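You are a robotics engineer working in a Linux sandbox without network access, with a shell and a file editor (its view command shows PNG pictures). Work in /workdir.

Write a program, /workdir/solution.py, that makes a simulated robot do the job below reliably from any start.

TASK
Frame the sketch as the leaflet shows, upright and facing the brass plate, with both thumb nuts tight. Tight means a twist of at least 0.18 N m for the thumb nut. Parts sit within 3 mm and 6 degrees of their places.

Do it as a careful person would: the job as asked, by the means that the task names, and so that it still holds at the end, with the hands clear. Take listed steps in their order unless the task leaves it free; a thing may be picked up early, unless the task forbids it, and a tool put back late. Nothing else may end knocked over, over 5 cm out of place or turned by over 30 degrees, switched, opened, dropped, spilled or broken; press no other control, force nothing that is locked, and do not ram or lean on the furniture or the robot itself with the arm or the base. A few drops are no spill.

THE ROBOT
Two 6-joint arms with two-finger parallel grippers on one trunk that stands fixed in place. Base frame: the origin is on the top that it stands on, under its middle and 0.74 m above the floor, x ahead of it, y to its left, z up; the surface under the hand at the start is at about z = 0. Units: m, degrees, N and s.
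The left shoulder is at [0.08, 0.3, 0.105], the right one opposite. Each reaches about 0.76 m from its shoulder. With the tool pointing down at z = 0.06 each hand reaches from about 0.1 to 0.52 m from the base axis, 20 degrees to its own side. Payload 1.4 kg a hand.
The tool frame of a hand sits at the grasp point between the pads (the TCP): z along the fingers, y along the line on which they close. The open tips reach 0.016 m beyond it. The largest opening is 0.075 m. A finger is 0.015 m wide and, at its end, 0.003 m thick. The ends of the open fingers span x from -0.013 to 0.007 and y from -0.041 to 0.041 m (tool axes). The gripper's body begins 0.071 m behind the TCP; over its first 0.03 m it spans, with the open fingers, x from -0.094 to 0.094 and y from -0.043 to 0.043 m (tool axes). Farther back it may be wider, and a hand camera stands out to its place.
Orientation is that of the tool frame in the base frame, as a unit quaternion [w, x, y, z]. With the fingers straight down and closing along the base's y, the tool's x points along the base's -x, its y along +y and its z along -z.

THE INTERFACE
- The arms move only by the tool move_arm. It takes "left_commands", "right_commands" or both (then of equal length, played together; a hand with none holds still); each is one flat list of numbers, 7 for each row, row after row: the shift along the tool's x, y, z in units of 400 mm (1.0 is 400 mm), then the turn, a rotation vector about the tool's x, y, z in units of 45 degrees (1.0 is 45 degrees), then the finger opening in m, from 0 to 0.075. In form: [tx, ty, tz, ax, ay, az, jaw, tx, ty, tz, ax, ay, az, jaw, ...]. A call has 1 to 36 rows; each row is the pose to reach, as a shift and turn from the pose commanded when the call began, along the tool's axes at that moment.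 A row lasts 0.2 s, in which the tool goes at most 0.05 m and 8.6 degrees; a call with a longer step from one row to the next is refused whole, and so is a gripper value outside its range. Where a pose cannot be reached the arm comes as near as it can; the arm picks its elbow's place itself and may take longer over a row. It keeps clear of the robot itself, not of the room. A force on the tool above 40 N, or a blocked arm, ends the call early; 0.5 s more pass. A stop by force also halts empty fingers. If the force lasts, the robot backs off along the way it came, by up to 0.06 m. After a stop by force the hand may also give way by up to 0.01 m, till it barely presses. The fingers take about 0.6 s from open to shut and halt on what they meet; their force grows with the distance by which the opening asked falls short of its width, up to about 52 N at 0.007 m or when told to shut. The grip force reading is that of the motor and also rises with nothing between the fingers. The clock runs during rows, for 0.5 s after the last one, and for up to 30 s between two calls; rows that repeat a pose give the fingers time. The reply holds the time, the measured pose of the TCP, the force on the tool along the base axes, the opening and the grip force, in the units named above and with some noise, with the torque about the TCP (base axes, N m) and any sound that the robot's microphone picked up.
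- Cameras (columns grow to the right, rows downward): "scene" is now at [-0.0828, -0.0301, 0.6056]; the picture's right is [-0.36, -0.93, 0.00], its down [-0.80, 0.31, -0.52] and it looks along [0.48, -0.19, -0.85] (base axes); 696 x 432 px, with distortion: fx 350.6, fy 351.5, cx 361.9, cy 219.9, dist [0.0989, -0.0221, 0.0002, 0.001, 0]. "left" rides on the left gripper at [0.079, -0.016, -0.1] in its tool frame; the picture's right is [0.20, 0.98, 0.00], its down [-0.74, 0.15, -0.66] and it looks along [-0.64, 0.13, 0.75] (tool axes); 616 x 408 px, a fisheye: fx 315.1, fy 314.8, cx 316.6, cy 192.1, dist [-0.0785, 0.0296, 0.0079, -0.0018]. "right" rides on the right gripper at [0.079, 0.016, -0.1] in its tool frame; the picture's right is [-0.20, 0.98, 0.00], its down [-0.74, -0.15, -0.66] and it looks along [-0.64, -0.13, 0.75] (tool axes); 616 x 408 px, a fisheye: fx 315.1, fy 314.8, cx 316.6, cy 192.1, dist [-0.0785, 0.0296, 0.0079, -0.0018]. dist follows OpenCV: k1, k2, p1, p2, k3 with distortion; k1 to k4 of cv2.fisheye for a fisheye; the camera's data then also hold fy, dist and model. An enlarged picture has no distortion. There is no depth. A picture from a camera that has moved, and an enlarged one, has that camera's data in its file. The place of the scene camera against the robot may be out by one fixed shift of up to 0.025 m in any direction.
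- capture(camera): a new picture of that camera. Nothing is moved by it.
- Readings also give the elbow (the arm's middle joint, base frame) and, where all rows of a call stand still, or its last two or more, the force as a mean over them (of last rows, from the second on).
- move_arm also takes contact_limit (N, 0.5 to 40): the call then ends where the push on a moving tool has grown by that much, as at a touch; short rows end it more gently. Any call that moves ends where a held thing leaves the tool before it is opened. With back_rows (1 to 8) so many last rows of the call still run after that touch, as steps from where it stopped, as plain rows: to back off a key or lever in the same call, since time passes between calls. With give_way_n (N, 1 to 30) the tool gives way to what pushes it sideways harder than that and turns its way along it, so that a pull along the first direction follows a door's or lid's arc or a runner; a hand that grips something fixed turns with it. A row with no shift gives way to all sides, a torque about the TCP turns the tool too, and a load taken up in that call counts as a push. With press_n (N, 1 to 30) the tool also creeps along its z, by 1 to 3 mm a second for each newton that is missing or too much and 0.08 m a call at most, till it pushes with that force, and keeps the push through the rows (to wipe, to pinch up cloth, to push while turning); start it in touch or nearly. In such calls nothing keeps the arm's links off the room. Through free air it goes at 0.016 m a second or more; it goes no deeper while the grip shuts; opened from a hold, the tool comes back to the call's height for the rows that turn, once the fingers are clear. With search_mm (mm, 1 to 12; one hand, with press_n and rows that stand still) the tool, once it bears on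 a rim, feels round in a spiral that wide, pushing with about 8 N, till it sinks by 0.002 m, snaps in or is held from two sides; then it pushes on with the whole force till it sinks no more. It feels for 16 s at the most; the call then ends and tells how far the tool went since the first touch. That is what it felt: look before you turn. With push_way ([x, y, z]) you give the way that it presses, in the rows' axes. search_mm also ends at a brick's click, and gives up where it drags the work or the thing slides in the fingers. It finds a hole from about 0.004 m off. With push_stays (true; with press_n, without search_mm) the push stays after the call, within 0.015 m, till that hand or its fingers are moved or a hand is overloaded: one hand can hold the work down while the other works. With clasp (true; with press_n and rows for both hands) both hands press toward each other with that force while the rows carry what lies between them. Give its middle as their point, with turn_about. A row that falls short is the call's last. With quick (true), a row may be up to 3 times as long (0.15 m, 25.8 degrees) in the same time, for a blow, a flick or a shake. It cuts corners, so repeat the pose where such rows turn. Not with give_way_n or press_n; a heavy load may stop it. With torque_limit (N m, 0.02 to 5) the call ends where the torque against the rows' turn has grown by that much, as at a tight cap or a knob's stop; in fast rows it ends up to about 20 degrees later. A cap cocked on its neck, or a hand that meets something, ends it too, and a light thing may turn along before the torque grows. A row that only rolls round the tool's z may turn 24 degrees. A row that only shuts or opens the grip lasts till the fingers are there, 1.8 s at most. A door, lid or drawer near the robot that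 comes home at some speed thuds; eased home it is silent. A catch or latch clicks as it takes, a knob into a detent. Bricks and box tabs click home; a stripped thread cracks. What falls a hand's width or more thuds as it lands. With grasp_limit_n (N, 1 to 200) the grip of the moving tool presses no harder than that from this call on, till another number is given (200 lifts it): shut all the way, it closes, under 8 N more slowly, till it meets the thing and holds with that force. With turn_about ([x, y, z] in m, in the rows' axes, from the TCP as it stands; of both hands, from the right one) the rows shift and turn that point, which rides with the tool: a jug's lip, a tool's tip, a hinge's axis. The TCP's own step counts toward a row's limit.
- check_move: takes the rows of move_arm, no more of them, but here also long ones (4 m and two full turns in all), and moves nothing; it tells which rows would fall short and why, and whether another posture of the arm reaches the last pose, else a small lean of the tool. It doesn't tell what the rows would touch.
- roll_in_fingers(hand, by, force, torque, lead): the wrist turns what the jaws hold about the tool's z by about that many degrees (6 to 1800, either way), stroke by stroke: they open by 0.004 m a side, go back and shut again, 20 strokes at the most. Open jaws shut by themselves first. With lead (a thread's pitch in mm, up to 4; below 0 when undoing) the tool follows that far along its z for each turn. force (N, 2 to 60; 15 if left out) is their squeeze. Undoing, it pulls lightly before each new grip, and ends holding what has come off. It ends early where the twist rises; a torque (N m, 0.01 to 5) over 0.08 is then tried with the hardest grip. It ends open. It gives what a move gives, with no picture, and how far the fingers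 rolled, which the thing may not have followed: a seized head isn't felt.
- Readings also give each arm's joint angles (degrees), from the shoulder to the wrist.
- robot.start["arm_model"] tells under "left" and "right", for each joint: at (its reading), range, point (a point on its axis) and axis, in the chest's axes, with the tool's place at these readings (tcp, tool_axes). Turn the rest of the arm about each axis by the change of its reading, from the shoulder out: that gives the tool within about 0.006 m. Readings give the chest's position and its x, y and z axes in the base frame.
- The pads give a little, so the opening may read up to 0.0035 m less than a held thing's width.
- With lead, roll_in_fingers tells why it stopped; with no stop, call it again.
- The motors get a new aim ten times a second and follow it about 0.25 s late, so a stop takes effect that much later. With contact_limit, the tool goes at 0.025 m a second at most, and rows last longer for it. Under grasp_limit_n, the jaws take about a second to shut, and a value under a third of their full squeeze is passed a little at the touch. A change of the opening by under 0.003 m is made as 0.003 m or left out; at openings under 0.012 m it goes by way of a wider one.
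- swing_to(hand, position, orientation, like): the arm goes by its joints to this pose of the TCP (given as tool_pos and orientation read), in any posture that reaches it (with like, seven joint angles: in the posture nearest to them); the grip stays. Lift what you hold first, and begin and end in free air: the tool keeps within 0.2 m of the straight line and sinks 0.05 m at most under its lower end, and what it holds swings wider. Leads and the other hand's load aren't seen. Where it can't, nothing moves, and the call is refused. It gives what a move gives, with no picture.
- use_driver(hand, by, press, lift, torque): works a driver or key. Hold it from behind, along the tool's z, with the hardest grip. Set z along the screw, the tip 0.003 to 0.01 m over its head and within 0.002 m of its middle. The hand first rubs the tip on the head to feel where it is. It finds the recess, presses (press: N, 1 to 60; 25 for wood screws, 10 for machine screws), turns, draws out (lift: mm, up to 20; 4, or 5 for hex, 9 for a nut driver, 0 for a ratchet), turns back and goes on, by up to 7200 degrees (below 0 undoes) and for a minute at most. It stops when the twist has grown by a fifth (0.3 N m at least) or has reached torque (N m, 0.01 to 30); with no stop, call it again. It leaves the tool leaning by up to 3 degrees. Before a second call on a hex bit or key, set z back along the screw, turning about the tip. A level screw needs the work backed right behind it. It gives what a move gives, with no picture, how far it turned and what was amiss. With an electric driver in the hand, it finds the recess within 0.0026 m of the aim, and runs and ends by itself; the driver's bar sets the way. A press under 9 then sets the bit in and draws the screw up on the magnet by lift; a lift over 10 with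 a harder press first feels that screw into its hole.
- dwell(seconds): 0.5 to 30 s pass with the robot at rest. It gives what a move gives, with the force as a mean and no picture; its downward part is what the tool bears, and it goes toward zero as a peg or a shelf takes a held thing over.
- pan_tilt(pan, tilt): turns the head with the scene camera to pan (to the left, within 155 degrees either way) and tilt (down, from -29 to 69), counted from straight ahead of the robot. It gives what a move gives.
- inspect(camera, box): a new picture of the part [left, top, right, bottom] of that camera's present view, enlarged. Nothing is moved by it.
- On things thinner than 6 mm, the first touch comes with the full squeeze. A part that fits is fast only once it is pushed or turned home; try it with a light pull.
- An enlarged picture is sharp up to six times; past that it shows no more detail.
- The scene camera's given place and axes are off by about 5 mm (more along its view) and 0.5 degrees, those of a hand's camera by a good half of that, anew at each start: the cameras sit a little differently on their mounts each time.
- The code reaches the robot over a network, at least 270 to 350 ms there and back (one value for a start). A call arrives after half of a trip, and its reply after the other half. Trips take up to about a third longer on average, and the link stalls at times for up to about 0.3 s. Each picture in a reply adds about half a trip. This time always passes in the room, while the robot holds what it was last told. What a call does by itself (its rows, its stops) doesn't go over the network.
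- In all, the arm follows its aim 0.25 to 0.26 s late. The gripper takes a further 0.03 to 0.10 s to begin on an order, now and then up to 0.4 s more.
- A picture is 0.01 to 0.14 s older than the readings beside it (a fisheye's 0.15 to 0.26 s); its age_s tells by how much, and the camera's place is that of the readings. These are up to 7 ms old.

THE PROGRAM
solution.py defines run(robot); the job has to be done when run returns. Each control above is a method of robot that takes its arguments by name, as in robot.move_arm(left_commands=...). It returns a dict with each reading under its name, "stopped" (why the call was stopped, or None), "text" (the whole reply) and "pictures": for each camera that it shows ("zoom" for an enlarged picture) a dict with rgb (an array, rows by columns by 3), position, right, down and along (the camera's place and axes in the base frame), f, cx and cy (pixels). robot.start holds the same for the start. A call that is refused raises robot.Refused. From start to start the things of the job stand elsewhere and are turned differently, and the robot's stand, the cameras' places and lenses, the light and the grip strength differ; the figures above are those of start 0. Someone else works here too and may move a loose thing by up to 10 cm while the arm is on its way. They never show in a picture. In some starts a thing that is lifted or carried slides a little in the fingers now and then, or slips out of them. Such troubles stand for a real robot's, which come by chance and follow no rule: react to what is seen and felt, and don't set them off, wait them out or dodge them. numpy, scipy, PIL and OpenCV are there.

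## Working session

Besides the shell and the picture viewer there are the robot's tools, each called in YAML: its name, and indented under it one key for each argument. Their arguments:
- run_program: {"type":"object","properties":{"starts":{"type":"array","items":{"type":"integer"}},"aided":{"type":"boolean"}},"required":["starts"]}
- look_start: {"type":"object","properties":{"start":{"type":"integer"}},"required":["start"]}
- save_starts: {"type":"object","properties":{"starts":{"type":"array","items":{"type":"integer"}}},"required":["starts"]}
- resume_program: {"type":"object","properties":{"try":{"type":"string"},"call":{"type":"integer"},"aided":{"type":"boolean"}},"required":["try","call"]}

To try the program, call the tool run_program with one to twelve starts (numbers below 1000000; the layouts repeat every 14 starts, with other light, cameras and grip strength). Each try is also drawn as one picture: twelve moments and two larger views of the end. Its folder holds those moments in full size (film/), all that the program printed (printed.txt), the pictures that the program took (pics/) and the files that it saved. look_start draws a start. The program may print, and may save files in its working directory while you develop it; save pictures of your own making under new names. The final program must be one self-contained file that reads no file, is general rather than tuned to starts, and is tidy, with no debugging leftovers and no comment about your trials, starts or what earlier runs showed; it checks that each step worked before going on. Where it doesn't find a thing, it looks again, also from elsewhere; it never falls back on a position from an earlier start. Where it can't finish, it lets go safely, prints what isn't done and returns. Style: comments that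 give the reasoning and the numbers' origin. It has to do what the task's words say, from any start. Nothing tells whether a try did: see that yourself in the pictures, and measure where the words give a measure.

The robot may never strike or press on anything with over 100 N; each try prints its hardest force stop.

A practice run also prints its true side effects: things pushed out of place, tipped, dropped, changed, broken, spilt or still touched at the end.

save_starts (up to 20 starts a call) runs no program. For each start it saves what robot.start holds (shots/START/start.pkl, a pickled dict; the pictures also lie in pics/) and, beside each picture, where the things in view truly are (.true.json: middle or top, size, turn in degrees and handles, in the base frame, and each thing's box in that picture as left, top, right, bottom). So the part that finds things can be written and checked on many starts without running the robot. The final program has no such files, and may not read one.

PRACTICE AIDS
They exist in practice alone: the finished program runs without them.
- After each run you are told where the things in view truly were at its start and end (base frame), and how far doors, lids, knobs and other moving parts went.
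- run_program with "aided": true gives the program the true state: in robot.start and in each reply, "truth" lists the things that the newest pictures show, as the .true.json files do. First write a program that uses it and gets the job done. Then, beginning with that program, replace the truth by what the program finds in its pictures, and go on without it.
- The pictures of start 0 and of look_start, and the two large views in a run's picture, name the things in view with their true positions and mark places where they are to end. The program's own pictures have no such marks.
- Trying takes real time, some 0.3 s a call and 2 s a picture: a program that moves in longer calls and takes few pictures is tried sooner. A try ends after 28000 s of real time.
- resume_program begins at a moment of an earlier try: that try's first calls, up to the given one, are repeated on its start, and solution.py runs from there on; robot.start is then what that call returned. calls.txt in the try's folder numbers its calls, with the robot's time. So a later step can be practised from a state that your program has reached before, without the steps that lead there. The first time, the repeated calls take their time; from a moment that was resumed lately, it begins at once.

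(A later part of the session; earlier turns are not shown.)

```bash
cd /workdir && cat src/80_handling*
```

```text
# ---------------------------------------------------------------- finding and handling the parts

class Unfinished(Exception):
    """The job can't go on."""


HOVER = 4 * MM   # the rocking stays within this


class Handler(Scene):
    LOOKOUT_TURNS = np.array([-90, -55, -20, 15, 50])   # the pictures overlap by half

    @staticmethod
    def lookout(turn):
        """The posture in which the hand's camera looks straight down from 0.37 m, well above everything."""
        return np.array([turn, -20, 100, 86, -20, 100]) * DEG

    def go(self, goal):
        """To these readings by a clear way."""
        arm = self.arm
        arm.find_aim()
        held = arm.load and arm.load.seen_from(arm.tool)
        way = Room.now(self, berth=0).route(arm.q, goal, arm.jaw if arm.load is None else arm.width, arm.load, held)
        if way is None:
            raise Trouble("no clear way for the arm")
        if arm.load is not self.base:
            return arm.glide(*way)
        # If the base slides down its rod it drags on the table unfelt, so it is looked at every few centimetres.
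        for start, stop in zip([arm.q, *way], way):
            corners = apply(arm.tool.frames(np.linspace(start, stop, 9))[:, 6] @ held, arm.load.shape.corners())
            for q in np.linspace(start, stop, int(norm(np.diff(corners, axis=0)).sum(0).max() / 0.07) + 2)[1:]:
                arm.glide(q)
                self.check_hold()

    def survey(self, turns):
        """Looks the table over with both cameras and finds the parts that aren't known."""
        arm, pictures = self.arm, []
        self.go(self.lookout(np.clip(arm.q[0] / DEG, min(turns), max(turns))))   # up first, for what isn't known
        arm.jaw = 4 * MM   # shut fingers hide the least
        for turn in sorted(turns, reverse=bool(arm.q[0] > 0)):
            arm.glide(self.lookout(turn))
            if turn in (min(turns), max(turns)):
                pictures.append(self.overview(self.head))
                self.find([self.base, self.rail], pictures, [self.head], 1)
            pictures.append(self.overview(arm.camera))
        # Each part that is found takes its colour out of the search for the others.
        self.find(self.loose, pictures, [self.head], 1)
        self.find(self.loose, pictures, [self.head, arm.camera], 4)

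    def set_bounds(self):
        if not (self.base.found and self.rack.found):
            raise Trouble("the base or the rack isn't to be seen")
        self.bounds = np.array([0, 0.13])
        for part in self.parts():
            self.widen_bounds(part)

    def widen_bounds(self, part):
        self.bounds = np.maximum(self.bounds, part.corners()[:, :2].max(0) + (0.015, 0.06))

    def take_stock(self):
        """Someone may have moved a thing. Whatever isn't in its place is searched for."""
        for part in [part for part in self.loose if part.parent is self.table]:
            if self.well_in_view(self.head, part, 0.4) and not self.still_there(self.head, part):
                part.parent = None
        if self.base.found + self.rack.found == 1:
            self.find([self.base, self.rack], [self.overview(self.head)], [self.head], 2)
        for turns in (self.LOOKOUT_TURNS, self.LOOKOUT_TURNS + 17):
            if self.arm.load is None and not all(part.found for part in self.loose):
                self.survey(turns)

    def still_there(self, camera, part):
        """Looks for the part where it was, and then a little wider."""
        for wider in (False, True):
            if wider and part.parent is self.table:
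                part.slide(5, 5)
            if self.look(camera, part) is not False:
                return True
        return False

    def find(self, parts, pictures, cameras, tries):
        """What is mounted on a base that has gone missing is found with that."""
        for part in [part for part in parts if part.parent is None]:
            for (_, spot, rests), camera in itertools.product(self.candidates(part, pictures)[:tries], cameras):
                part.put(self.table, [*self.bedded(part, spot @ rests[0]), spot @ rests[0]][0])
                if (camera is self.head or self.view_from_above(part)) and self.confirm(part, spot, rests, camera):
                    self.widen_bounds(part)
                    if part is self.rack:
                        self.find_sheets()
                    break
                part.parent = None

    def find_sheets(self):
        """The rack's front is the long side toward the robot."""
        rack = self.rack
        if rack.found and rack.pose[:2, 1] @ rack.pose[:2, 3] < 0:
            rack.hand_to(self.table, twin=spin(2, np.pi))
        for sheet in self.sheets:
            if sheet.parent in (None, rack):
                self.expect_in_rack(sheet)

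    def slot_of(self, sheet):
        """The sketch has the back slot and the pane the front one."""
        return shift(0, (1 - self.sheets.index(sheet)) * SLOT_PITCH, SLOT_FLOOR)

    def expect_in_rack(self, sheet):
        sheet.put(self.rack, self.slot_of(sheet) @ spin(0, -3 * DEG), spread((1, 0.7, 0.2), (3.5, 0.1, 0.4)))

    def view_from_above(self, part):
        """Brings the hand's camera to where it sees the part."""
        arm = self.arm
        middle = apply(part.pose, part.shape.middle)
        # What lies ahead of the fingers, or to a side of that, is in the clear part of the picture.
        turn, lean, sway = np.mgrid[0:360:15, -45:31:15, -40:41:20].reshape(3, -1) * DEG
        aimed = pose(p=middle) @ spin(2, turn) @ spin(1, lean) @ spin(0, sway) @ DOWN
        offsets = np.array(list(itertools.product([0], (0, -0.07, 0.07), (-0.09, -0.115, -0.14, -0.165, -0.2))))
        views = np.concatenate([aimed @ shift(*offset) for offset in offsets])
        q, eyes = arm.tool.readings_for(views), (views @ arm.camera.local)[:, :3, 3]
        costs = abs(norm((eyes - middle)[:, :2]) - 0.11) * 20 + norm(q - arm.q) / 3
        costs += np.repeat(abs(offsets[:, 1]), len(aimed)) * 10
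        high = views[:, 2, 3] > 0.135   # above a side that hasn't been found yet
        room = Room.now(self, berth=0.005)
        order = np.array(sorted(np.nonzero(high & (range_left(q) > 3 * DEG))[0], key=costs.__getitem__)[:1200], int)
        for i in order[room.clearance(q[order], arm.jaw) > 0.025] if len(order) else ():
            blocked = any(behind_boxes(apply(inv(M), [middle]), apply(inv(M), eyes[i]), other.shape.hull)[0]
                          for other, M in room.places.items() if other is not part)
            if not blocked and not behind_balls(middle[None], eyes[i], np.c_[arm.balls(q[i], arm.jaw)][-8:])[0]:
                self.go(q[i])
                return True
        return False

    # -- taking and moving

    def tool_for(self, M):
        """The tool's pose that gives the held part the pose M."""
        return M @ self.arm.tool.seen_from(self.arm.load)

    def readings_for(self, M):
        q = self.arm.tool.readings_for(M)
        if range_left(q) < -1 * DEG:
            raise Trouble("a pose is out of reach")
        return np.clip(q, Q_LOW, Q_HIGH)

    def make_sure(self, part, camera=None):
        if self.still_there(camera or self.arm.camera, part):
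            return
        if part.parent is self.base:   # it may have gone with the base, or show better from the head
            self.make_sure(self.base, self.head)
            if self.look(self.head, part):
                return
        (self.rack if part.parent is self.rack else part).parent = None
        raise Trouble(f"the {part.name} isn't where it was")

    def reach_for(self, part, grip, opening=None):
        """Brings the open fingers down round the part."""
        arm, tool = self.arm, self.arm.tool
        arm.jaw = opening or grip.opening

        def above():
            return shift(z=part.lift) @ pose((self.stance(part) @ grip.pose)[:3, :3], (part.pose @ grip.pose)[:3, 3])

        self.go(self.readings_for(above()))
        self.make_sure(part)
        if abs((inv(above()) @ tool.pose)[1, 3]) > 3 * MM:
            arm.straight(above())
        arm.straight(self.stance(part) @ grip.pose)
        log("down", fmt(inv(self.stance(part) @ grip.pose) @ tool.pose))
        self.make_sure(part)
        if norm((inv(self.stance(part) @ grip.pose) @ tool.pose)[:3, 3]) > 8 * MM:
            raise Trouble(f"the fingers didn't get down to the {part.name}")

    def shut_on(self, part, grip):
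        arm = self.arm
        arm.set_jaw(0)
        log("width", arm.width, arm.reply["right_grasp_force"])
        if not -4.5 * MM < arm.width - grip.width < 3 * MM or arm.width < 1 * MM:
            raise Trouble(f"the fingers missed the {part.name}")

    def take(self, part, carry, opening=None):
        """Grips the part and lifts it."""
        arm, grip = self.arm, carry.grip
        part.hand_to(part.parent, carry.twin)
        self.reach_for(part, grip, opening)
        part.hand_to(arm.tool, inv(part.pose) @ self.stance(part))
        self.shut_on(part, grip)
        arm.load, self.grip = part, grip
        self.squeeze(part, grip)
        arm.straight(shift(z=part.lift) @ arm.tool.pose)
        self.check_hold()

    def squeeze(self, part, grip):
        """The pads centre the part and turn it flat against them."""
        slopes = (adjoint(inv(grip.pose)) / spread(0.3, 0.5)[:, None])[[1, 3, 5]]
        part.loosen(spread(2, 2.5))
        self.belief.update(part, self.arm.tool, lambda M: (slopes @ unstep(grip.pose @ M), slopes))

    def check_hold(self, *others):
        """Measures anew how the part lies in the fingers, since it may slide along the pads at any time."""
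        arm, part, grip = self.arm, self.arm.load, self.grip
        for slide in (1, 3):
            part.loosen(spread((2.5 * slide, 0.1, 2.5 * slide), (0.15, 1.5 * slide, 0.15)), arm.tool.seen_from(part))
            # It can swing about the line on which the fingers close, and the base about the rod that it hangs by.
            part.loosen(spread(0, 3 * slide * (EZ if part is self.base else 0)), shift(*grip.pose[:3, 3]))
            if self.look(arm.camera, part, *others) is not False:
                if part is self.base and norm((part.seen_from(arm.tool) @ grip.pose)[:3, 3]) > 0.02:
                    raise Trouble("the base has slid down in the fingers")
                return
        for angle in [*sorted(range(-120, 121, 15), key=abs), 0] if part is not self.base else ():
            part.put(arm.tool, spin(1, angle * DEG) @ inv(grip.pose), spread(1, 1))
            part.loosen(spread((8, 0, 8), (0, 6, 0)), arm.tool.seen_from(part))
            if self.look(arm.camera, part):
                break
        raise Trouble(f"the {part.name} isn't in the fingers as it was")

    def watch(self, *targets):
        """Measures the held part and what it is to go into, from the hand and from the head."""
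        self.check_hold(*targets)
        self.look(self.head, self.arm.load, *targets)

    def aim(self, part_pose, point, tolerance, *targets):
        """Holds the part so that a dip takes it through the pose part_pose(), with its point within the tolerance."""
        arm, part = self.arm, self.arm.load

        def goal():
            q = self.readings_for(self.tool_for(part_pose()))
            q[1] += HOVER / arm.point_slopes(apply(part_pose(), point))[2, 1]
            return q, arm.tool.frames(q)[6] @ part.seen_from(arm.tool)

        def miss():
            return apply(inv(goal()[1]) @ part.pose, point) - point

        def aimed(slack):
            turn = unstep(inv(goal()[1]) @ part.pose)[3:]
            return (abs(miss()) < slack * tolerance).all(), (abs(turn) < slack * np.array([0.6, 0.8, 0.3]) * DEG).all()

        for _ in range(5):
            for _ in range(4):
                if aimed(1)[1]:
                    # The wrist is left as it is, and the big joints alone bring the point to its place.
                    change = np.linalg.solve(arm.point_slopes(apply(part.pose, point))[:, :3], -part.pose[:3, :3] @ miss())
                    arm.settle(arm.q + np.r_[change, 0, 0, 0], joints=3)
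                else:
                    arm.settle(goal()[0])
                log("  settled", miss() / MM, fmt(inv(goal()[1]) @ part.pose), arm.trim / DEG)
                if all(aimed(1)):
                    break
            self.watch(*targets)
            log("  watched", miss() / MM, fmt(inv(goal()[1]) @ part.pose), np.sqrt(np.diag(part.doubt(targets[0]))) / spread(1, 1))
            if all(aimed(1.4)):
                return

    def let_go(self, parent, width=None):
        """Opens the fingers and draws them straight up."""
        arm, part = self.arm, self.arm.load
        part.hand_to(parent)
        arm.load = None
        arm.set_jaw(width or self.grip.opening)
        arm.rise(part.lift)

    def set_down(self, goal):
        """Puts the held part on the table."""
        arm, part = self.arm, self.arm.load
        self.go(self.readings_for(self.tool_for(shift(z=part.lift) @ goal)))
        self.check_hold()
        arm.straight(self.tool_for(shift(z=-2 * MM) @ goal), mm_a_row=4)
        log("on spot", fmt(inv(goal) @ part.pose))
        self.let_go(self.table)
        spot = on_table(*apply(part.pose, part.shape.middle)[:2], heading((part.pose @ inv(goal))[:3, 0]))
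        part.put(self.table, spot @ part.rest(goal))
        part.slide(2, 2)
        # A nut is quick to tip over.
        if part in self.nuts and not self.confirm(part, shift(*spot[:2, 3]), part.shape.rests[0], arm.camera):
            part.parent = None
            raise Trouble("the thumb nut has rolled away")
        self.make_sure(part)

    def picks(self, part, without=()):
        """The pick_costs for a part where it is. Near its foot, the robot is asked whether it would go there."""
        # The fingertips may come as near to what the part lies on as to the table.
        sunk = {other: shift(z=-6 * MM) @ other.pose for other in self.supports(part) if self.perched(part)}
        cramped, tight, roomy = (pick_costs(Room.now(self, berth=berth).changed(sunk, without), part, self.stance(part))
                                 for berth in (-0.012, 0.002, 0.035))
        costs = np.minimum(tight, cramped + 4)
        inward = (self.arm.foot - part.pose[:3, 3]) * (1, 1, 0)
        stance = shift(*inward / norm(inward) * 3 * MM) @ self.stance(part)   # with some room for errors
        doubtful = sorted(zip(*np.nonzero(np.isfinite(costs) & ~np.isfinite(roomy))), key=costs.__getitem__)
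        for n, (twin, grip) in enumerate(doubtful):
            hand = stance @ part.shape.twins[twin] @ part.grips[grip].pose
            fine = n < 80 and self.arm.would_reach([shift(z=part.lift) @ hand, hand], part.grips[grip].opening)
            costs[twin, grip] += 1 if fine else np.inf
        log("asked", part.name, len(doubtful), sum(np.isfinite(costs[i]) for i in doubtful), costs.min())
        # After a setback, chance helps to choose another way.
        return costs + np.random.default_rng(self.setbacks).uniform(0, self.setbacks, costs.shape)

    def move(self, part, carry):
        self.take(part, carry)
        self.set_down(carry.goal)

    def put_aside(self, part, shape, poses):
        """Puts the part where it leaves room for that shape at those poses."""
        kept_free = {Part(Belief(), "", shape): shift(z=-M[2, 3]) @ M for M in poses}
        carry = plan_stopover(Room.now(self).changed(kept_free), part, self.picks(part))
        if carry is None:
            raise Trouble(f"the {part.name} can't be put aside")
        self.move(part, carry)

    def put_back(self):
        """Frees the hand, on the nearest spot that suits its grip."""
        part, room = self.arm.load, Room.now(self)
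        for rest in itertools.chain(*part.shape.rests):
            spots, _ = free_spots(room, part, rest)
            q = self.arm.tool.readings_for(self.tool_for(np.array([spots, shift(z=part.lift) @ spots])))
            for i in [i for i in np.nonzero(range_left(q).min(0) > 2 * DEG)[0] if norm(q[1, i] - self.arm.q) < 2.5][:40]:
                if room.clearance(q[:, i], self.grip.opening, table=6 * MM).min() > 5 * MM:
                    return self.set_down(spots[i])
        raise Trouble(f"there is no place for the {part.name}")

    def drag_frame(self, goal):
        """Slides the base over the table to that pose, with what is mounted on it."""
        arm, base = self.arm, self.base
        cost, handle, grip = plan_drag(Room.now(self, berth=0.005), goal @ inv(base.pose))
        log("drag", cost, fmt(inv(base.pose) @ goal))
        if not np.isfinite(cost):
            raise Trouble("the frame can't be moved")
        self.reach_for(handle, grip)
        self.shut_on(handle, grip)
        arm.straight(goal @ arm.tool.seen_from(base), mm_a_row=4)
        arm.set_jaw(grip.opening)
        base.put(self.table, goal)
        base.slide(4, 3)
        arm.rise(handle.lift)
        self.make_sure(base, self.head)

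    def tidy_up(self):
        """What has fallen onto another part or too near the frame goes to a free spot, and the frame to its site."""
        for part in filter(self.perched, self.loose):
            if not self.retreat and not np.isfinite(self.picks(part).min()):
                self.make_reachable(part)
            else:
                self.put_aside(part, self.base.shape, [self.retreat[0]] if self.retreat else [])
        if self.retreat:
            site, part = self.retreat
            if in_the_way(Room.now(self), site, margin=0.06)[self.next_of([part])]:
                self.put_aside(part, self.base.shape, [site])
            self.drag_frame(site)
            self.retreat = None

    def next_of(self, parts):
        """The easiest to take of those that aren't in the frame."""
        left = [part for part in parts if part.found and part.parent is not self.base]
        if not left or not self.base.found:
            raise Trouble(f"the {(self.base if left else parts[0]).name} isn't to be seen")
        return min(left, key=lambda part: self.picks(part).min()) if len(left) > 1 else left[0]

    def make_reachable(self, part):
        """Clears away what is in the hand's way, or has the left arm bring the part nearer."""
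        others = [other for other in (self.rail, *self.sides, *self.nuts)
                  if other.parent is self.table and other is not part]
        for other in sorted(others, key=lambda other: norm(other.pose[:3, 3] - part.pose[:3, 3]))[:2]:
            if self.picks(part, without=[other]).min() < self.picks(part).min() and np.isfinite(self.picks(other).min()):
                return self.put_aside(other, other.shape, [other.pose])
        if part in self.sheets:
            raise Trouble(f"the {part.name} is out of reach")
        frame = [other for other in self.parts() if self.base in (other, other.parent)]
        if part is not self.base and self.picks(part, without=frame).min() < self.picks(part).min():
            motion = plan_retreat(Room.now(self, berth=0.005), part)
            if motion is not None:
                self.retreat = self.base.pose, part
                self.drag_frame(motion @ self.base.pose)
                return self.tidy_up()
        self.go(self.lookout(-55))
        later = Room.now(self)
        self.change_arms()
        self.go(self.lookout(-30))
        self.look(self.arm.camera, part)
        carry = plan_stopover(Room.now(self), part, self.picks(part), later=later)
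        if carry is None:
            raise Trouble(f"the {part.name} is out of reach")
        self.move(part, carry)
        self.change_arms()

    def change_arms(self):
        if self.arm.hand == "left":
            self.go(self.lookout(30))
        self.arm, self.idle_arm = self.idle_arm, self.arm

    def fetch(self, part, goals, rise):
        """Takes the part so that it can be lowered onto one of the goals, which is returned.
        Where no grip suits both places, it is put down on the way and taken anew."""
        for _ in range(5):
            room = Room.now(self)
            # The fingers are meant to come near the sheets that are in the frame.
            framed = [sheet for sheet in self.sheets if sheet.parent is self.base]
            picks, places = self.picks(part), grip_costs(room.changed({}, framed), part, goals, rise)
            carry = best_carry(part, picks, places, goals)
            stopover = plan_stopover(room, part, picks, places) if carry.cost > 5 and part not in self.sheets else None
            log("plan", carry.cost, fmt(carry.grip.pose), stopover and (stopover.cost, fmt(stopover.grip.pose), fmt(stopover.goal)))
            if np.isfinite(carry.cost) and (stopover is None or carry.cost < stopover.cost + 2):
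                self.take(part, carry)
                return carry.goal
            if not np.isfinite(places).any():
                break
            if stopover is None:
                self.make_reachable(part)
            else:
                self.move(part, stopover)
        raise Trouble(f"the {part.name} can't be taken so that it fits")
```

```bash
cd /workdir && cat src/70_plans*
```

```text
# ---------------------------------------------------------------- where the arm can go

def on_the_table(points):
    """The part of the top on which things may be put down."""
    return (points[..., 0] > 0.0) & (points[..., 1] > -0.56)


class Room:
    """What the arm has to keep clear of. places maps parts to their poses, real or imagined.
    The robot itself keeps the hand off its foot, mostly by less than the usual berth."""

    def __init__(self, scene, places, berth=0.02):
        self.scene, self.arm, self.places, self.berth, self.foot = scene, scene.arm, places, berth, scene.arm.foot
        self.boxes = [(inv(M), (lo + hi) / 2, (hi - lo) / 2) for part, M in places.items() for lo, hi in part.shape.hull]
        idle = np.c_[scene.idle_arm.balls(scene.idle_arm.q, OPEN)]
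        self.balls = np.vstack([idle[idle[:, 3] > 12 * MM] + (0, 0, 0, 10 * MM), POLE])

    @classmethod
    def now(cls, scene, without=(), berth=0.02):
        return cls(scene, {part: part.pose for part in scene.parts() if part not in (scene.arm.load, *without)}, berth)

    def changed(self, places, without=()):
        places = {**self.places, **places}
        return Room(self.scene, {part: M for part, M in places.items() if part not in without}, self.berth)

    def gaps(self, centres, radii):
        """The distance from each ball to the nearest thing, the table aside."""
        x, y, z = np.moveaxis(centres, -1, 0)
        # The leaflet leans back just beyond the farthest part; other work lies to the left of the parts.
        far, left = self.scene.bounds
        gap = np.minimum(np.maximum(far + 0.35 * z - x, z - 0.28), np.maximum(left - y, z - 0.11))
        off = centres - self.foot * (1, 1, 0)
        column = np.maximum(norm(off[..., :2]) - 0.058, z - 0.16)
        plate = norm(np.maximum(abs(off) - (0.046, 0.11, 0.016), 0))
        gap = np.minimum(gap, np.minimum(column, plate) - self.berth)
        flat = centres.reshape(-1, 3)
        chunks = np.array_split(flat, len(flat) // 5000 + 1)
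        gap = np.minimum(gap.ravel(), np.concatenate([(cdist(chunk, self.balls[:, :3]) - self.balls[:, 3]).min(1)
                                                      for chunk in chunks]))
        low = flat[:, 2] < 0.25
        flat, nearest = flat[low], gap[low]
        for M, middle, half in self.boxes:
            nearest = np.minimum(nearest, norm(np.maximum(abs(apply(M, flat) - middle) - half, 0)))
        gap[low] = nearest
        return gap.reshape(x.shape) - radii

    def clearance(self, q, width, load=None, held=None, table=0.0):
        """The least gap at each posture. held is the load's pose in the tool; table is added to gaps above it."""
        frames, (centres, radii) = self.arm.tool.frames(q), self.arm.balls(q, width)
        centres, radii = centres[..., :-5, :], radii[:-5]   # the last five make up the shoulder
        if load is not None:
            skin = apply(frames[..., 6, :, :] @ held, load.shape.skin)
            centres, radii = np.concatenate([skin, centres], -2), np.r_[np.full(skin.shape[-2], 1 * MM), radii]
        # All but the last twelve, which make up the limbs, may meet the upper arm.
        off = apply(inv(frames[..., 1, :, :]), centres[..., :-12, :])
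        off[..., 2] -= np.clip(off[..., 2], 0, 0.264)
        own = (norm(off) - 0.045 - radii[:-12]).min(-1) - min(self.berth, 0)
        return np.minimum(np.minimum(self.gaps(centres, radii), centres[..., 2] - radii + table).min(-1), own)

    def route(self, start, goal, width, load=None, held=None):
        """Joint angles to stop at on a clear way to the goal, or None.
        A load stays over the bare table where it can, and a heavy one stays low."""
        rng, tool, heavy = np.random.default_rng(0), self.arm.tool, load is not None and load.heavy
        ends = self.clearance(np.array([start, goal]), width, load, held)

        def via(fraction, wildness):
            q = start + fraction * (goal - start)
            if load is not None and rng.uniform() < 0.3:   # drawn in toward the arm's foot
                hand = tool.frames(q)[6]
                q = tool.readings_for(shift(*rng.uniform(0, 0.5) * (self.foot - hand[:3, 3])[:2]) @ hand)
                wildness /= 4
            change = rng.normal(size=6) * wildness * np.array([25, 20, 20, 0, 15, 40]) * DEG
            change[1:3] -= rng.uniform(0, 1, 2) ** (1 + (load is not None)) * np.array([30, 12]) * DEG
            change[3] = -change[1] - change[2]
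            return np.clip(q + change, Q_LOW + 3 * DEG, Q_HIGH - 3 * DEG)

        def cost(way):
            stops = np.array([start, *way])
            length = norm(np.diff(stops, axis=0) * (1, 1.5, 1.5, 0.5, 0.5, 0.4)).sum()
            if load is None:
                return length
            hands = tool.frames(np.vstack([np.linspace(a, b, 12) for a, b in zip(stops, way)]))[:, 6]
            skin = apply(hands @ held, load.shape.skin[::5])
            over_things = ((self.scene.floor(skin, load) > 0) | ~on_the_table(skin)).any(1)
            run = norm(np.diff(skin.mean(1), axis=0))
            return length + 12 * run @ over_things[1:] + (25 if heavy else 5) * hands[:, 2, 3].max()

        def clear(way, margin, tight_for):
            stops = [start, *way]
            path = np.vstack([np.linspace(a, b, int(abs(b - a).max() / (2.5 * DEG)) + 2) for a, b in zip(stops, way)])
            if heavy:
                path = self.arm.levelled(path, held)
                if range_left(path).min() < min(range_left(path[[0, -1]]).min(), 2 * DEG):
                    return False
            run = np.r_[0, np.cumsum(norm(np.diff(forward(self.arm.hand, path)[:, :3, 3], axis=0)))]
            # Near its ends the way may be as tight as they are.
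            near_ends = np.maximum(ends + 0.2 * (np.c_[run, run[-1] - run] - tight_for), np.minimum(ends, 6 * MM))
            need = np.minimum(margin, near_ends.min(1)) - 2 * MM
            return all((self.clearance(path[part], width, load, held) > need[part]).all()
                       for part in (slice(2, None, 5), slice(None)))

        for margin, wildness, tight_for in ((0.02, 0.25, 0), (0.02, 1.0, 0), (0.012, 0.6, 0),
                                            (0.014, 0.2, 0.04), (0.01, 0.5, 0.06)):
            ways = [[via(rng.uniform(), wildness), goal] for _ in range(80)]
            ways += [[via(rng.uniform(-0.1, 0.3), wildness / 2), via(rng.uniform(0.7, 1.1), wildness / 2), goal]
                     for _ in range(140)]
            for way in sorted([[goal], *ways], key=lambda way: cost(way) + 0.1 * len(way)):
                if clear(way, margin, tight_for):
                    return way
        return None


# ---------------------------------------------------------------- grips

class Grip:
    """The tool's pose on a part. With turn 0 the fingers close along the part's y and lean toward its +x."""

    def __init__(self, x, z, turn, lean, width, cost, back=0, roll=0):
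        self.pose = (shift(x * MM, 0, z * MM) @ spin(2, turn * DEG) @ spin(1, -lean * DEG) @ DOWN
                     @ shift(z=-back * MM) @ spin(2, roll * DEG))
        self.width, self.cost = width * MM, cost
        self.opening = max(width + 20, 32) * MM   # on the way to the part


def side_grip(z, turn, lean, cost, back=0):
    """The face with the grooves makes a poorer hold."""
    across_grooves = turn % 180 > 0
    return Grip(0, z, turn, lean, 24 if across_grooves else 36, cost + 0.3 * across_grooves, back)


def low_height(lean):
    """The TCP's height (mm) at which the fingertips, 16 mm beyond it and 12 mm wide, stay 3 mm above the table."""
    return 3 + 16 * np.cos(lean * DEG) + 6 * abs(np.sin(lean * DEG))


QUARTERS = (0, 90, 180, 270)
# The wrist can't point the fingers straight down above about 0.18 m, so tall lifts need a leaning grip.
SIDE_GRIPS = [side_grip(82, turn, lean, abs(abs(lean) - 28) / 20 + back / 8, back)
              for turn in QUARTERS for lean in range(-56, 64, 7) for back in (0, 8)]
# Taken lower down, it can be lifted even from beside the arm's foot.
SIDE_GRIPS += [side_grip(z, turn, lean, (100 - z) / 5) for z in (67, 52) for turn in QUARTERS for lean in range(-28, 29, 14)]
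# Straight across its middle, a lying side can be taken anywhere, but not stood up.
SIDE_GRIPS += [side_grip(51, turn, lean, 12, back=8) for turn in QUARTERS for lean in (-90, 90)]
RAIL_GRIPS = [Grip(x, low_height(lean), turn, lean, 36, abs(lean - 10) / 20 + abs(x) / 25)
              for turn in (0, 180) for x in (-40, -20, 0, 20, 40) for lean in range(-20, 41, 10)]
# Leaning by 15 degrees puts the wrist right above the nut, so that the arm hardly moves while it turns it.
NUT_GRIPS = [Grip(0, low_height(lean), 0, lean, 26, abs(lean - 15) / 6) for lean in (15, 25, 0, -7, -15, -30)]
# A dropped nut may lie on its edge or upside down. Near the table the hand can lean by 47 degrees toward its
# camera and by 43 the other way, so one carry by the fingertips turns the nut over by a quarter.
NUT_GRIPS += [Grip(0, z, 180 * (lean < 0), lean, 26, 8, back=12)
              for z, lean in ((11.5, 47), (11.5, -43), (7, 137), (7, -133))]
# These only take it to where there is room for that: by its knurl, or by its two faces.
NUT_GRIPS += [Grip(0, 7 if abs(lean) > 135 else 10.5, 180 * (lean < 0), lean, 26, 8, back=8)
              for lean in (65, 105, 165, -75, -105, -165)]
NUT_GRIPS += [Grip(0, 9, 0, 90, 18, 8, back=8, roll=roll) for roll in (90, -90)]
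# The base is too wide for the jaws. Pinched along its length, a rod bears its weight without swinging.
BASE_GRIPS = [Grip(x, 100, turn, lean, 6, abs(lean) / 10)
              for x in (-79, 79) for turn in (90, 270) for lean in (-15, 0, 15, 30)]


def sheet_grips(*heights):
    """Sheets are taken near the top edge, so that the fingers needn't go far in between them."""
    return [Grip(-way * x, z, 90 - way * 90, lean, 2.9, abs(lean - 28) / 15 + x / 40 + (96 - z) / 14)
            for z in heights for way in (1, -1) for x in (0, 20, 40) for lean in range(14, 57, 7)]


def grip_costs(room, part, poses, rise, roughly=False):
    """For each of the part's poses and each grip, how awkward it is to hold it there and rise above;
    infinite if it can't be done. Roughly, only the arm's reach counts."""
    grips = part.grips
    hands = np.asarray(poses)[..., None, :, :] @ np.array([grip.pose for grip in grips])
    q = room.arm.tool.readings_for(np.stack([hands, shift(z=rise) @ hands]))
    spare = range_left(q).min(0) / DEG
    # A wrist turned far sideways nears its singular posture.
    costs = np.where(spare > 2.5, np.maximum(9 - spare, 0) / 2 + abs(q[..., 4]).max(0) ** 2, np.inf)
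    costs[abs(hands[..., 2, 1]) > 0.25] = np.inf   # the fingers have to close on a nearly level line
    fine = np.isfinite(costs)
    if fine.any() and not roughly:
        openings = np.broadcast_to([grip.opening for grip in grips], fine.shape)[fine]
        gap = room.changed({}, without=[part]).clearance(q[:, fine], openings, table=6 * MM).min(0) / MM
        costs[fine] += np.where(gap > 4, np.maximum(12 - gap, 0) / 3, np.inf)
    return costs + [grip.cost / 2 for grip in grips]


def pick_costs(room, part, poses, roughly=False):
    """Likewise for taking it up: one row for each of its twins."""
    return grip_costs(room, part, np.asarray(poses)[..., None, :, :] @ np.array(part.shape.twins), part.lift, roughly)


@dataclass
class Carry:
    cost: float
    twin: np.ndarray   # which of the part's look-alike poses the grip refers to
    grip: Grip
    goal: np.ndarray


def best_carry(part, picks, places, goals):
    """Joins pick_costs with the grip_costs at the goals."""
    costs = picks[:, None] + places
    twin, goal, grip = np.unravel_index(costs.argmin(), costs.shape)
    return Carry(costs.min(), part.shape.twins[twin], part.grips[grip], goals[goal])


def free_spots(room, part, rest):
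    """Poses on the table with room about them, and how much each is to be avoided."""
    radius, azimuth, yaw = np.mgrid[0.2:0.42:0.035, -80:90:8, 0:360:30].reshape(3, -1)
    spots = spin(2, azimuth * DEG) @ shift(1) @ spin(2, yaw * DEG)
    spots[:, :2, 3] = spots[:, :2, 3] * radius[:, None] + room.foot[:2]
    skin = apply(rest, part.shape.skin)
    outline = apply(spots, skin[skin[:, 2] < 2 * MM]) + 0.01 * EZ
    gap = room.changed({}, without=[part]).gaps(outline, 0).min(1)
    fine = (gap > 0.025) & on_the_table(outline).all(1)
    spots, costs = spots[fine] @ rest, (np.maximum(0.07 - gap, 0) * 40 + abs(radius - 0.29) * 8)[fine]
    costs += 3 * norm(spots[:, :2, 3] - part.pose[:2, 3])
    return spots[np.argsort(costs)[:360]], np.sort(costs)[:360]


def plan_stopover(room, part, picks, places=None, later=None):
    """A carry to a spot on the table from which the goal is in easy reach, or else to any good spot.
    places are the grip_costs at the goal; later is the other arm's room, if that is to take the part from there."""
    def total(spots, roughly):
        there = grip_costs(room, part, spots, part.lift, roughly)
        again = pick_costs(later or room, part, spots, roughly or later is not None).min(-2)
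        onward = again.min(-1) if places is None else np.minimum((again + places.min(0)).min(-1), again.min(-1) + 20)
        return (picks.min(0) + there).min(-1) + np.minimum(onward, 30), there

    # What has toppled is stood up if that can be done.
    for rest in itertools.chain(*part.shape.rests):
        spots, costs = free_spots(room, part, rest)
        rough = np.concatenate([total(some, True)[0] for some in np.array_split(spots, len(spots) // 30 + 1)])
        for batch in np.array_split(np.argsort(costs + rough), len(spots) // 12 + 1)[:8]:
            totals, there = total(spots[batch], False)
            if np.isfinite(totals).any():
                best = (totals + costs[batch]).argmin()
                carry = best_carry(part, picks, there[best, None], spots[batch[best], None])
                carry.cost = totals[best] + costs[batch[best]]
                return carry
    return None


# ---------------------------------------------------------------- where to build the frame
# The parts' seats in the base's axes, and from how far above they are lowered.

SIDE_SEATS = {end: shift(end * (ROD_X - HOLE_X), 0, POCKET_FLOOR) @ spin(2, (1 - end) * np.pi / 2) for end in (1, -1)}
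SHEET_SEATS = [shift(0, groove * GROOVE_PITCH, BASE_TOP) for groove in (1, 0, -1)]
RAIL_SEAT = shift(z=SIDE_TOP)
NUT_SEATS = {end: shift(end * ROD_X, 0, SIDE_TOP + 14 * MM) for end in (1, -1)}
SIDE_RISE, SHEET_RISE, RAIL_RISE, NUT_RISE = (ROD_TOP - POCKET_FLOOR + 5 * MM, SIDE_TOP - BASE_TOP + 14 * MM,
                                              ROD_TOP - SIDE_TOP + 5 * MM, ROD_TOP - SIDE_TOP - 9 * MM)


def building_costs(scene, room, sites, roughly):
    """How awkward all steps would be with the base at these sites (at one site, unless roughly)."""
    costs = 0
    for seat in SIDE_SEATS.values():
        costs += grip_costs(room, scene.sides[0], sites @ seat, SIDE_RISE, roughly).min(-1)
    if not roughly:
        room = room.changed({side: sites @ seat for side, seat in zip(scene.sides, SIDE_SEATS.values())})
    for sheet, seat in zip(scene.sheets, SHEET_SEATS):
        picks = pick_costs(room, sheet, scene.stance(sheet), roughly).min(0)
        costs += (picks + grip_costs(room, sheet, sites @ seat, SHEET_RISE, roughly)).min(-1)
        room = room.changed({}, without=[sheet])
    costs += grip_costs(room, scene.rail, sites @ RAIL_SEAT, RAIL_RISE, roughly).min(-1)
    for seat in NUT_SEATS.values():
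        turned = (sites @ seat)[..., None, :, :] @ np.array(scene.nuts[0].shape.twins)
        costs += grip_costs(room, scene.nuts[0], turned[..., ::2, :, :], NUT_RISE, roughly).min((-1, -2))
        # The fingers need a good part of a turn for each stroke.
        reach = range_left(room.arm.tool.readings_for(shift(z=6 * MM) @ turned @ NUT_GRIPS[0].pose))
        costs += 24 / np.maximum((reach > 2 * DEG).sum(-1) - 1, 0.1)
    # The head's camera sees the frame best to the left of the arm.
    azimuth = heading(sites[..., :2, 3] - room.foot[:2]) / DEG
    return costs + np.maximum(40 - azimuth, 0) / 6


def in_the_way(room, sites, margin=0.025):
    """For each part, at which sites it would be too near the base."""
    near = {}
    for part, M in room.places.items():
        skin = apply(inv(sites) @ M, part.shape.skin[::3])
        near[part] = norm(np.maximum(abs(skin[..., :2]) - (0.105, 0.04), 0)).min(-1) < margin
    return near


def plan_site(scene):
    """The site for the base, and the parts that have to make way for it."""
    base, room = scene.base, Room.now(scene, without=[scene.base])
    radius, azimuth, turn = np.mgrid[0.23:0.36:0.015, -60:85:6, 120:241:12].reshape(3, -1)
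    sites = spin(2, azimuth * DEG) @ shift(1) @ spin(2, turn * DEG)
    sites[:, :2, 3] = sites[:, :2, 3] * radius[:, None] + room.foot[:2]
    outline = apply(sites, base.shape.skin[base.shape.skin[:, 2] == 0]) + 0.01 * EZ
    fixed = Room(scene, {scene.rack: scene.rack.pose})
    sites = sites[(fixed.gaps(outline, 0).min(1) > 0.022) & on_the_table(outline).all(1)]
    sites = np.concatenate([base.pose[None], sites])
    movable = [scene.rail, *scene.sides, *scene.nuts]
    blocked = np.array([in_the_way(room, sites)[part] for part in movable]).T
    blocked[0] = False
    effort = 3 * blocked.sum(1) + 5 * norm(sites[:, :2, 3] - base.pose[:2, 3]) + 2 * (np.arange(len(sites)) > 0)
    # Only sites near the least effort can win, which saves working out the others.
    picks = pick_costs(room, base, base.pose)[0]
    effort += np.minimum((picks + grip_costs(room, base, sites, base.lift, True)).min(-1), 6) * (np.arange(len(sites)) > 0)
    rough = np.full(len(sites), np.inf)
    for batch in np.array_split(np.argsort(effort), len(sites) // 100 + 1):
        if effort[batch[0]] + 4 < rough.min():
            rough[batch] = effort[batch] + building_costs(scene, room, sites[batch], True)
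    best, now = (np.inf, None, []), {part: min(pick_costs(Room.now(scene), part, part.pose).min(), 12) for part in movable}
    for i in np.argsort(rough)[:60]:
        if rough[i] < best[0]:
            moved = list(itertools.compress(movable, blocked[i]))
            there = room.changed({base: sites[i]}, without=moved)
            cost = effort[i] + building_costs(scene, there, sites[i], False)
            for part in movable if cost < best[0] else ():
                cost += now[part] if part in moved else min(pick_costs(there, part, part.pose).min(), 12)
            if cost < best[0]:
                log("site", round(rough[i], 1), round(cost, 1), round(effort[i], 1), fmt(sites[i]), len(moved))
                best = (cost, sites[i], moved)
    return best[1:]


def plan_haul(scene, site, picks):
    """A carry of the base that has a clear way, the base's poses on that way, and the sides that have to
    make way for it. None if no one grip suits both ends."""
    base, room = scene.base, Room.now(scene, without=[scene.base], berth=0)
    costs = picks[0] + grip_costs(room, base, site, base.lift)
    for without in ([], scene.sides[:1], scene.sides[1:], scene.sides):
        for i in np.argsort(costs)[:min(np.isfinite(costs).sum(), 4)]:
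            grip = base.grips[i]
            start, goal = room.arm.tool.readings_for(shift(z=base.lift) @ np.array([base.pose, site]) @ grip.pose)
            way = room.changed({}, without).route(start, goal, grip.width, base, inv(grip.pose))
            if way is not None:
                path = np.vstack([np.linspace(a, b, 8) for a, b in zip([start, *way], way)])
                return Carry(costs[i], np.eye(4), grip, site), room.arm.tool.frames(path)[:, 6] @ inv(grip.pose), without
    return None


def frame_moved(room, motion):
    """The room after the base has slid over the table, with what is mounted on it."""
    base = room.scene.base
    return room.changed({part: motion @ M for part, M in room.places.items() if base in (part, part.parent)})


def plan_drag(room, motion):
    """The cost, the part and the grip by which the frame is best slid so: a side if it has one, or else a rod."""
    base, moved = room.scene.base, frame_moved(room, motion)
    options = []
    for handle in [side for side in room.scene.sides if side.parent is base] or [base]:
        costs = (grip_costs(room, handle, handle.pose, handle.lift)
                 + grip_costs(moved, handle, motion @ handle.pose, handle.lift))
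        options.append((costs.min(), handle, handle.grips[costs.argmin()]))
    return min(options, key=lambda option: option[0])


def plan_retreat(room, part):
    """A short slide of the frame that leaves room for the hand at a part beside it, or None."""
    base = room.scene.base
    x, y, turn = np.mgrid[-0.12:0.13:0.03, -0.09:0.1:0.03, -30:31:15].reshape(3, -1)
    slides = spin(2, turn * DEG)
    slides[:, 0, 3], slides[:, 1, 3] = x, y
    outline = base.shape.skin[base.shape.skin[:, 2] == 0] + 0.01 * EZ
    swept = apply(base.pose @ np.array([between(np.eye(4), M, np.linspace(0, 1, 6)) for M in slides]), outline)
    gaps = room.changed({}, [other for other in room.places if base in (other, other.parent)]).gaps(swept, 0)
    clear = (gaps > np.minimum(gaps[:, :1] - 1 * MM, 0.012)).all((1, 2)) & on_the_table(swept[:, -1]).all(1)
    travel = norm(swept[:, -1] - swept[:, 0]).max(1)
    best = (np.inf, None)
    for i in sorted(np.nonzero(clear)[0], key=travel.__getitem__):
        motion = base.pose @ slides[i] @ inv(base.pose)
        if 30 * travel[i] < best[0]:
            cost = 30 * travel[i] + pick_costs(frame_moved(room, motion), part, part.pose).min()
            if cost < best[0]:
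                best = min(best, (cost + plan_drag(room, motion)[0] / 4, motion), key=lambda option: option[0])
    return best[1]
```

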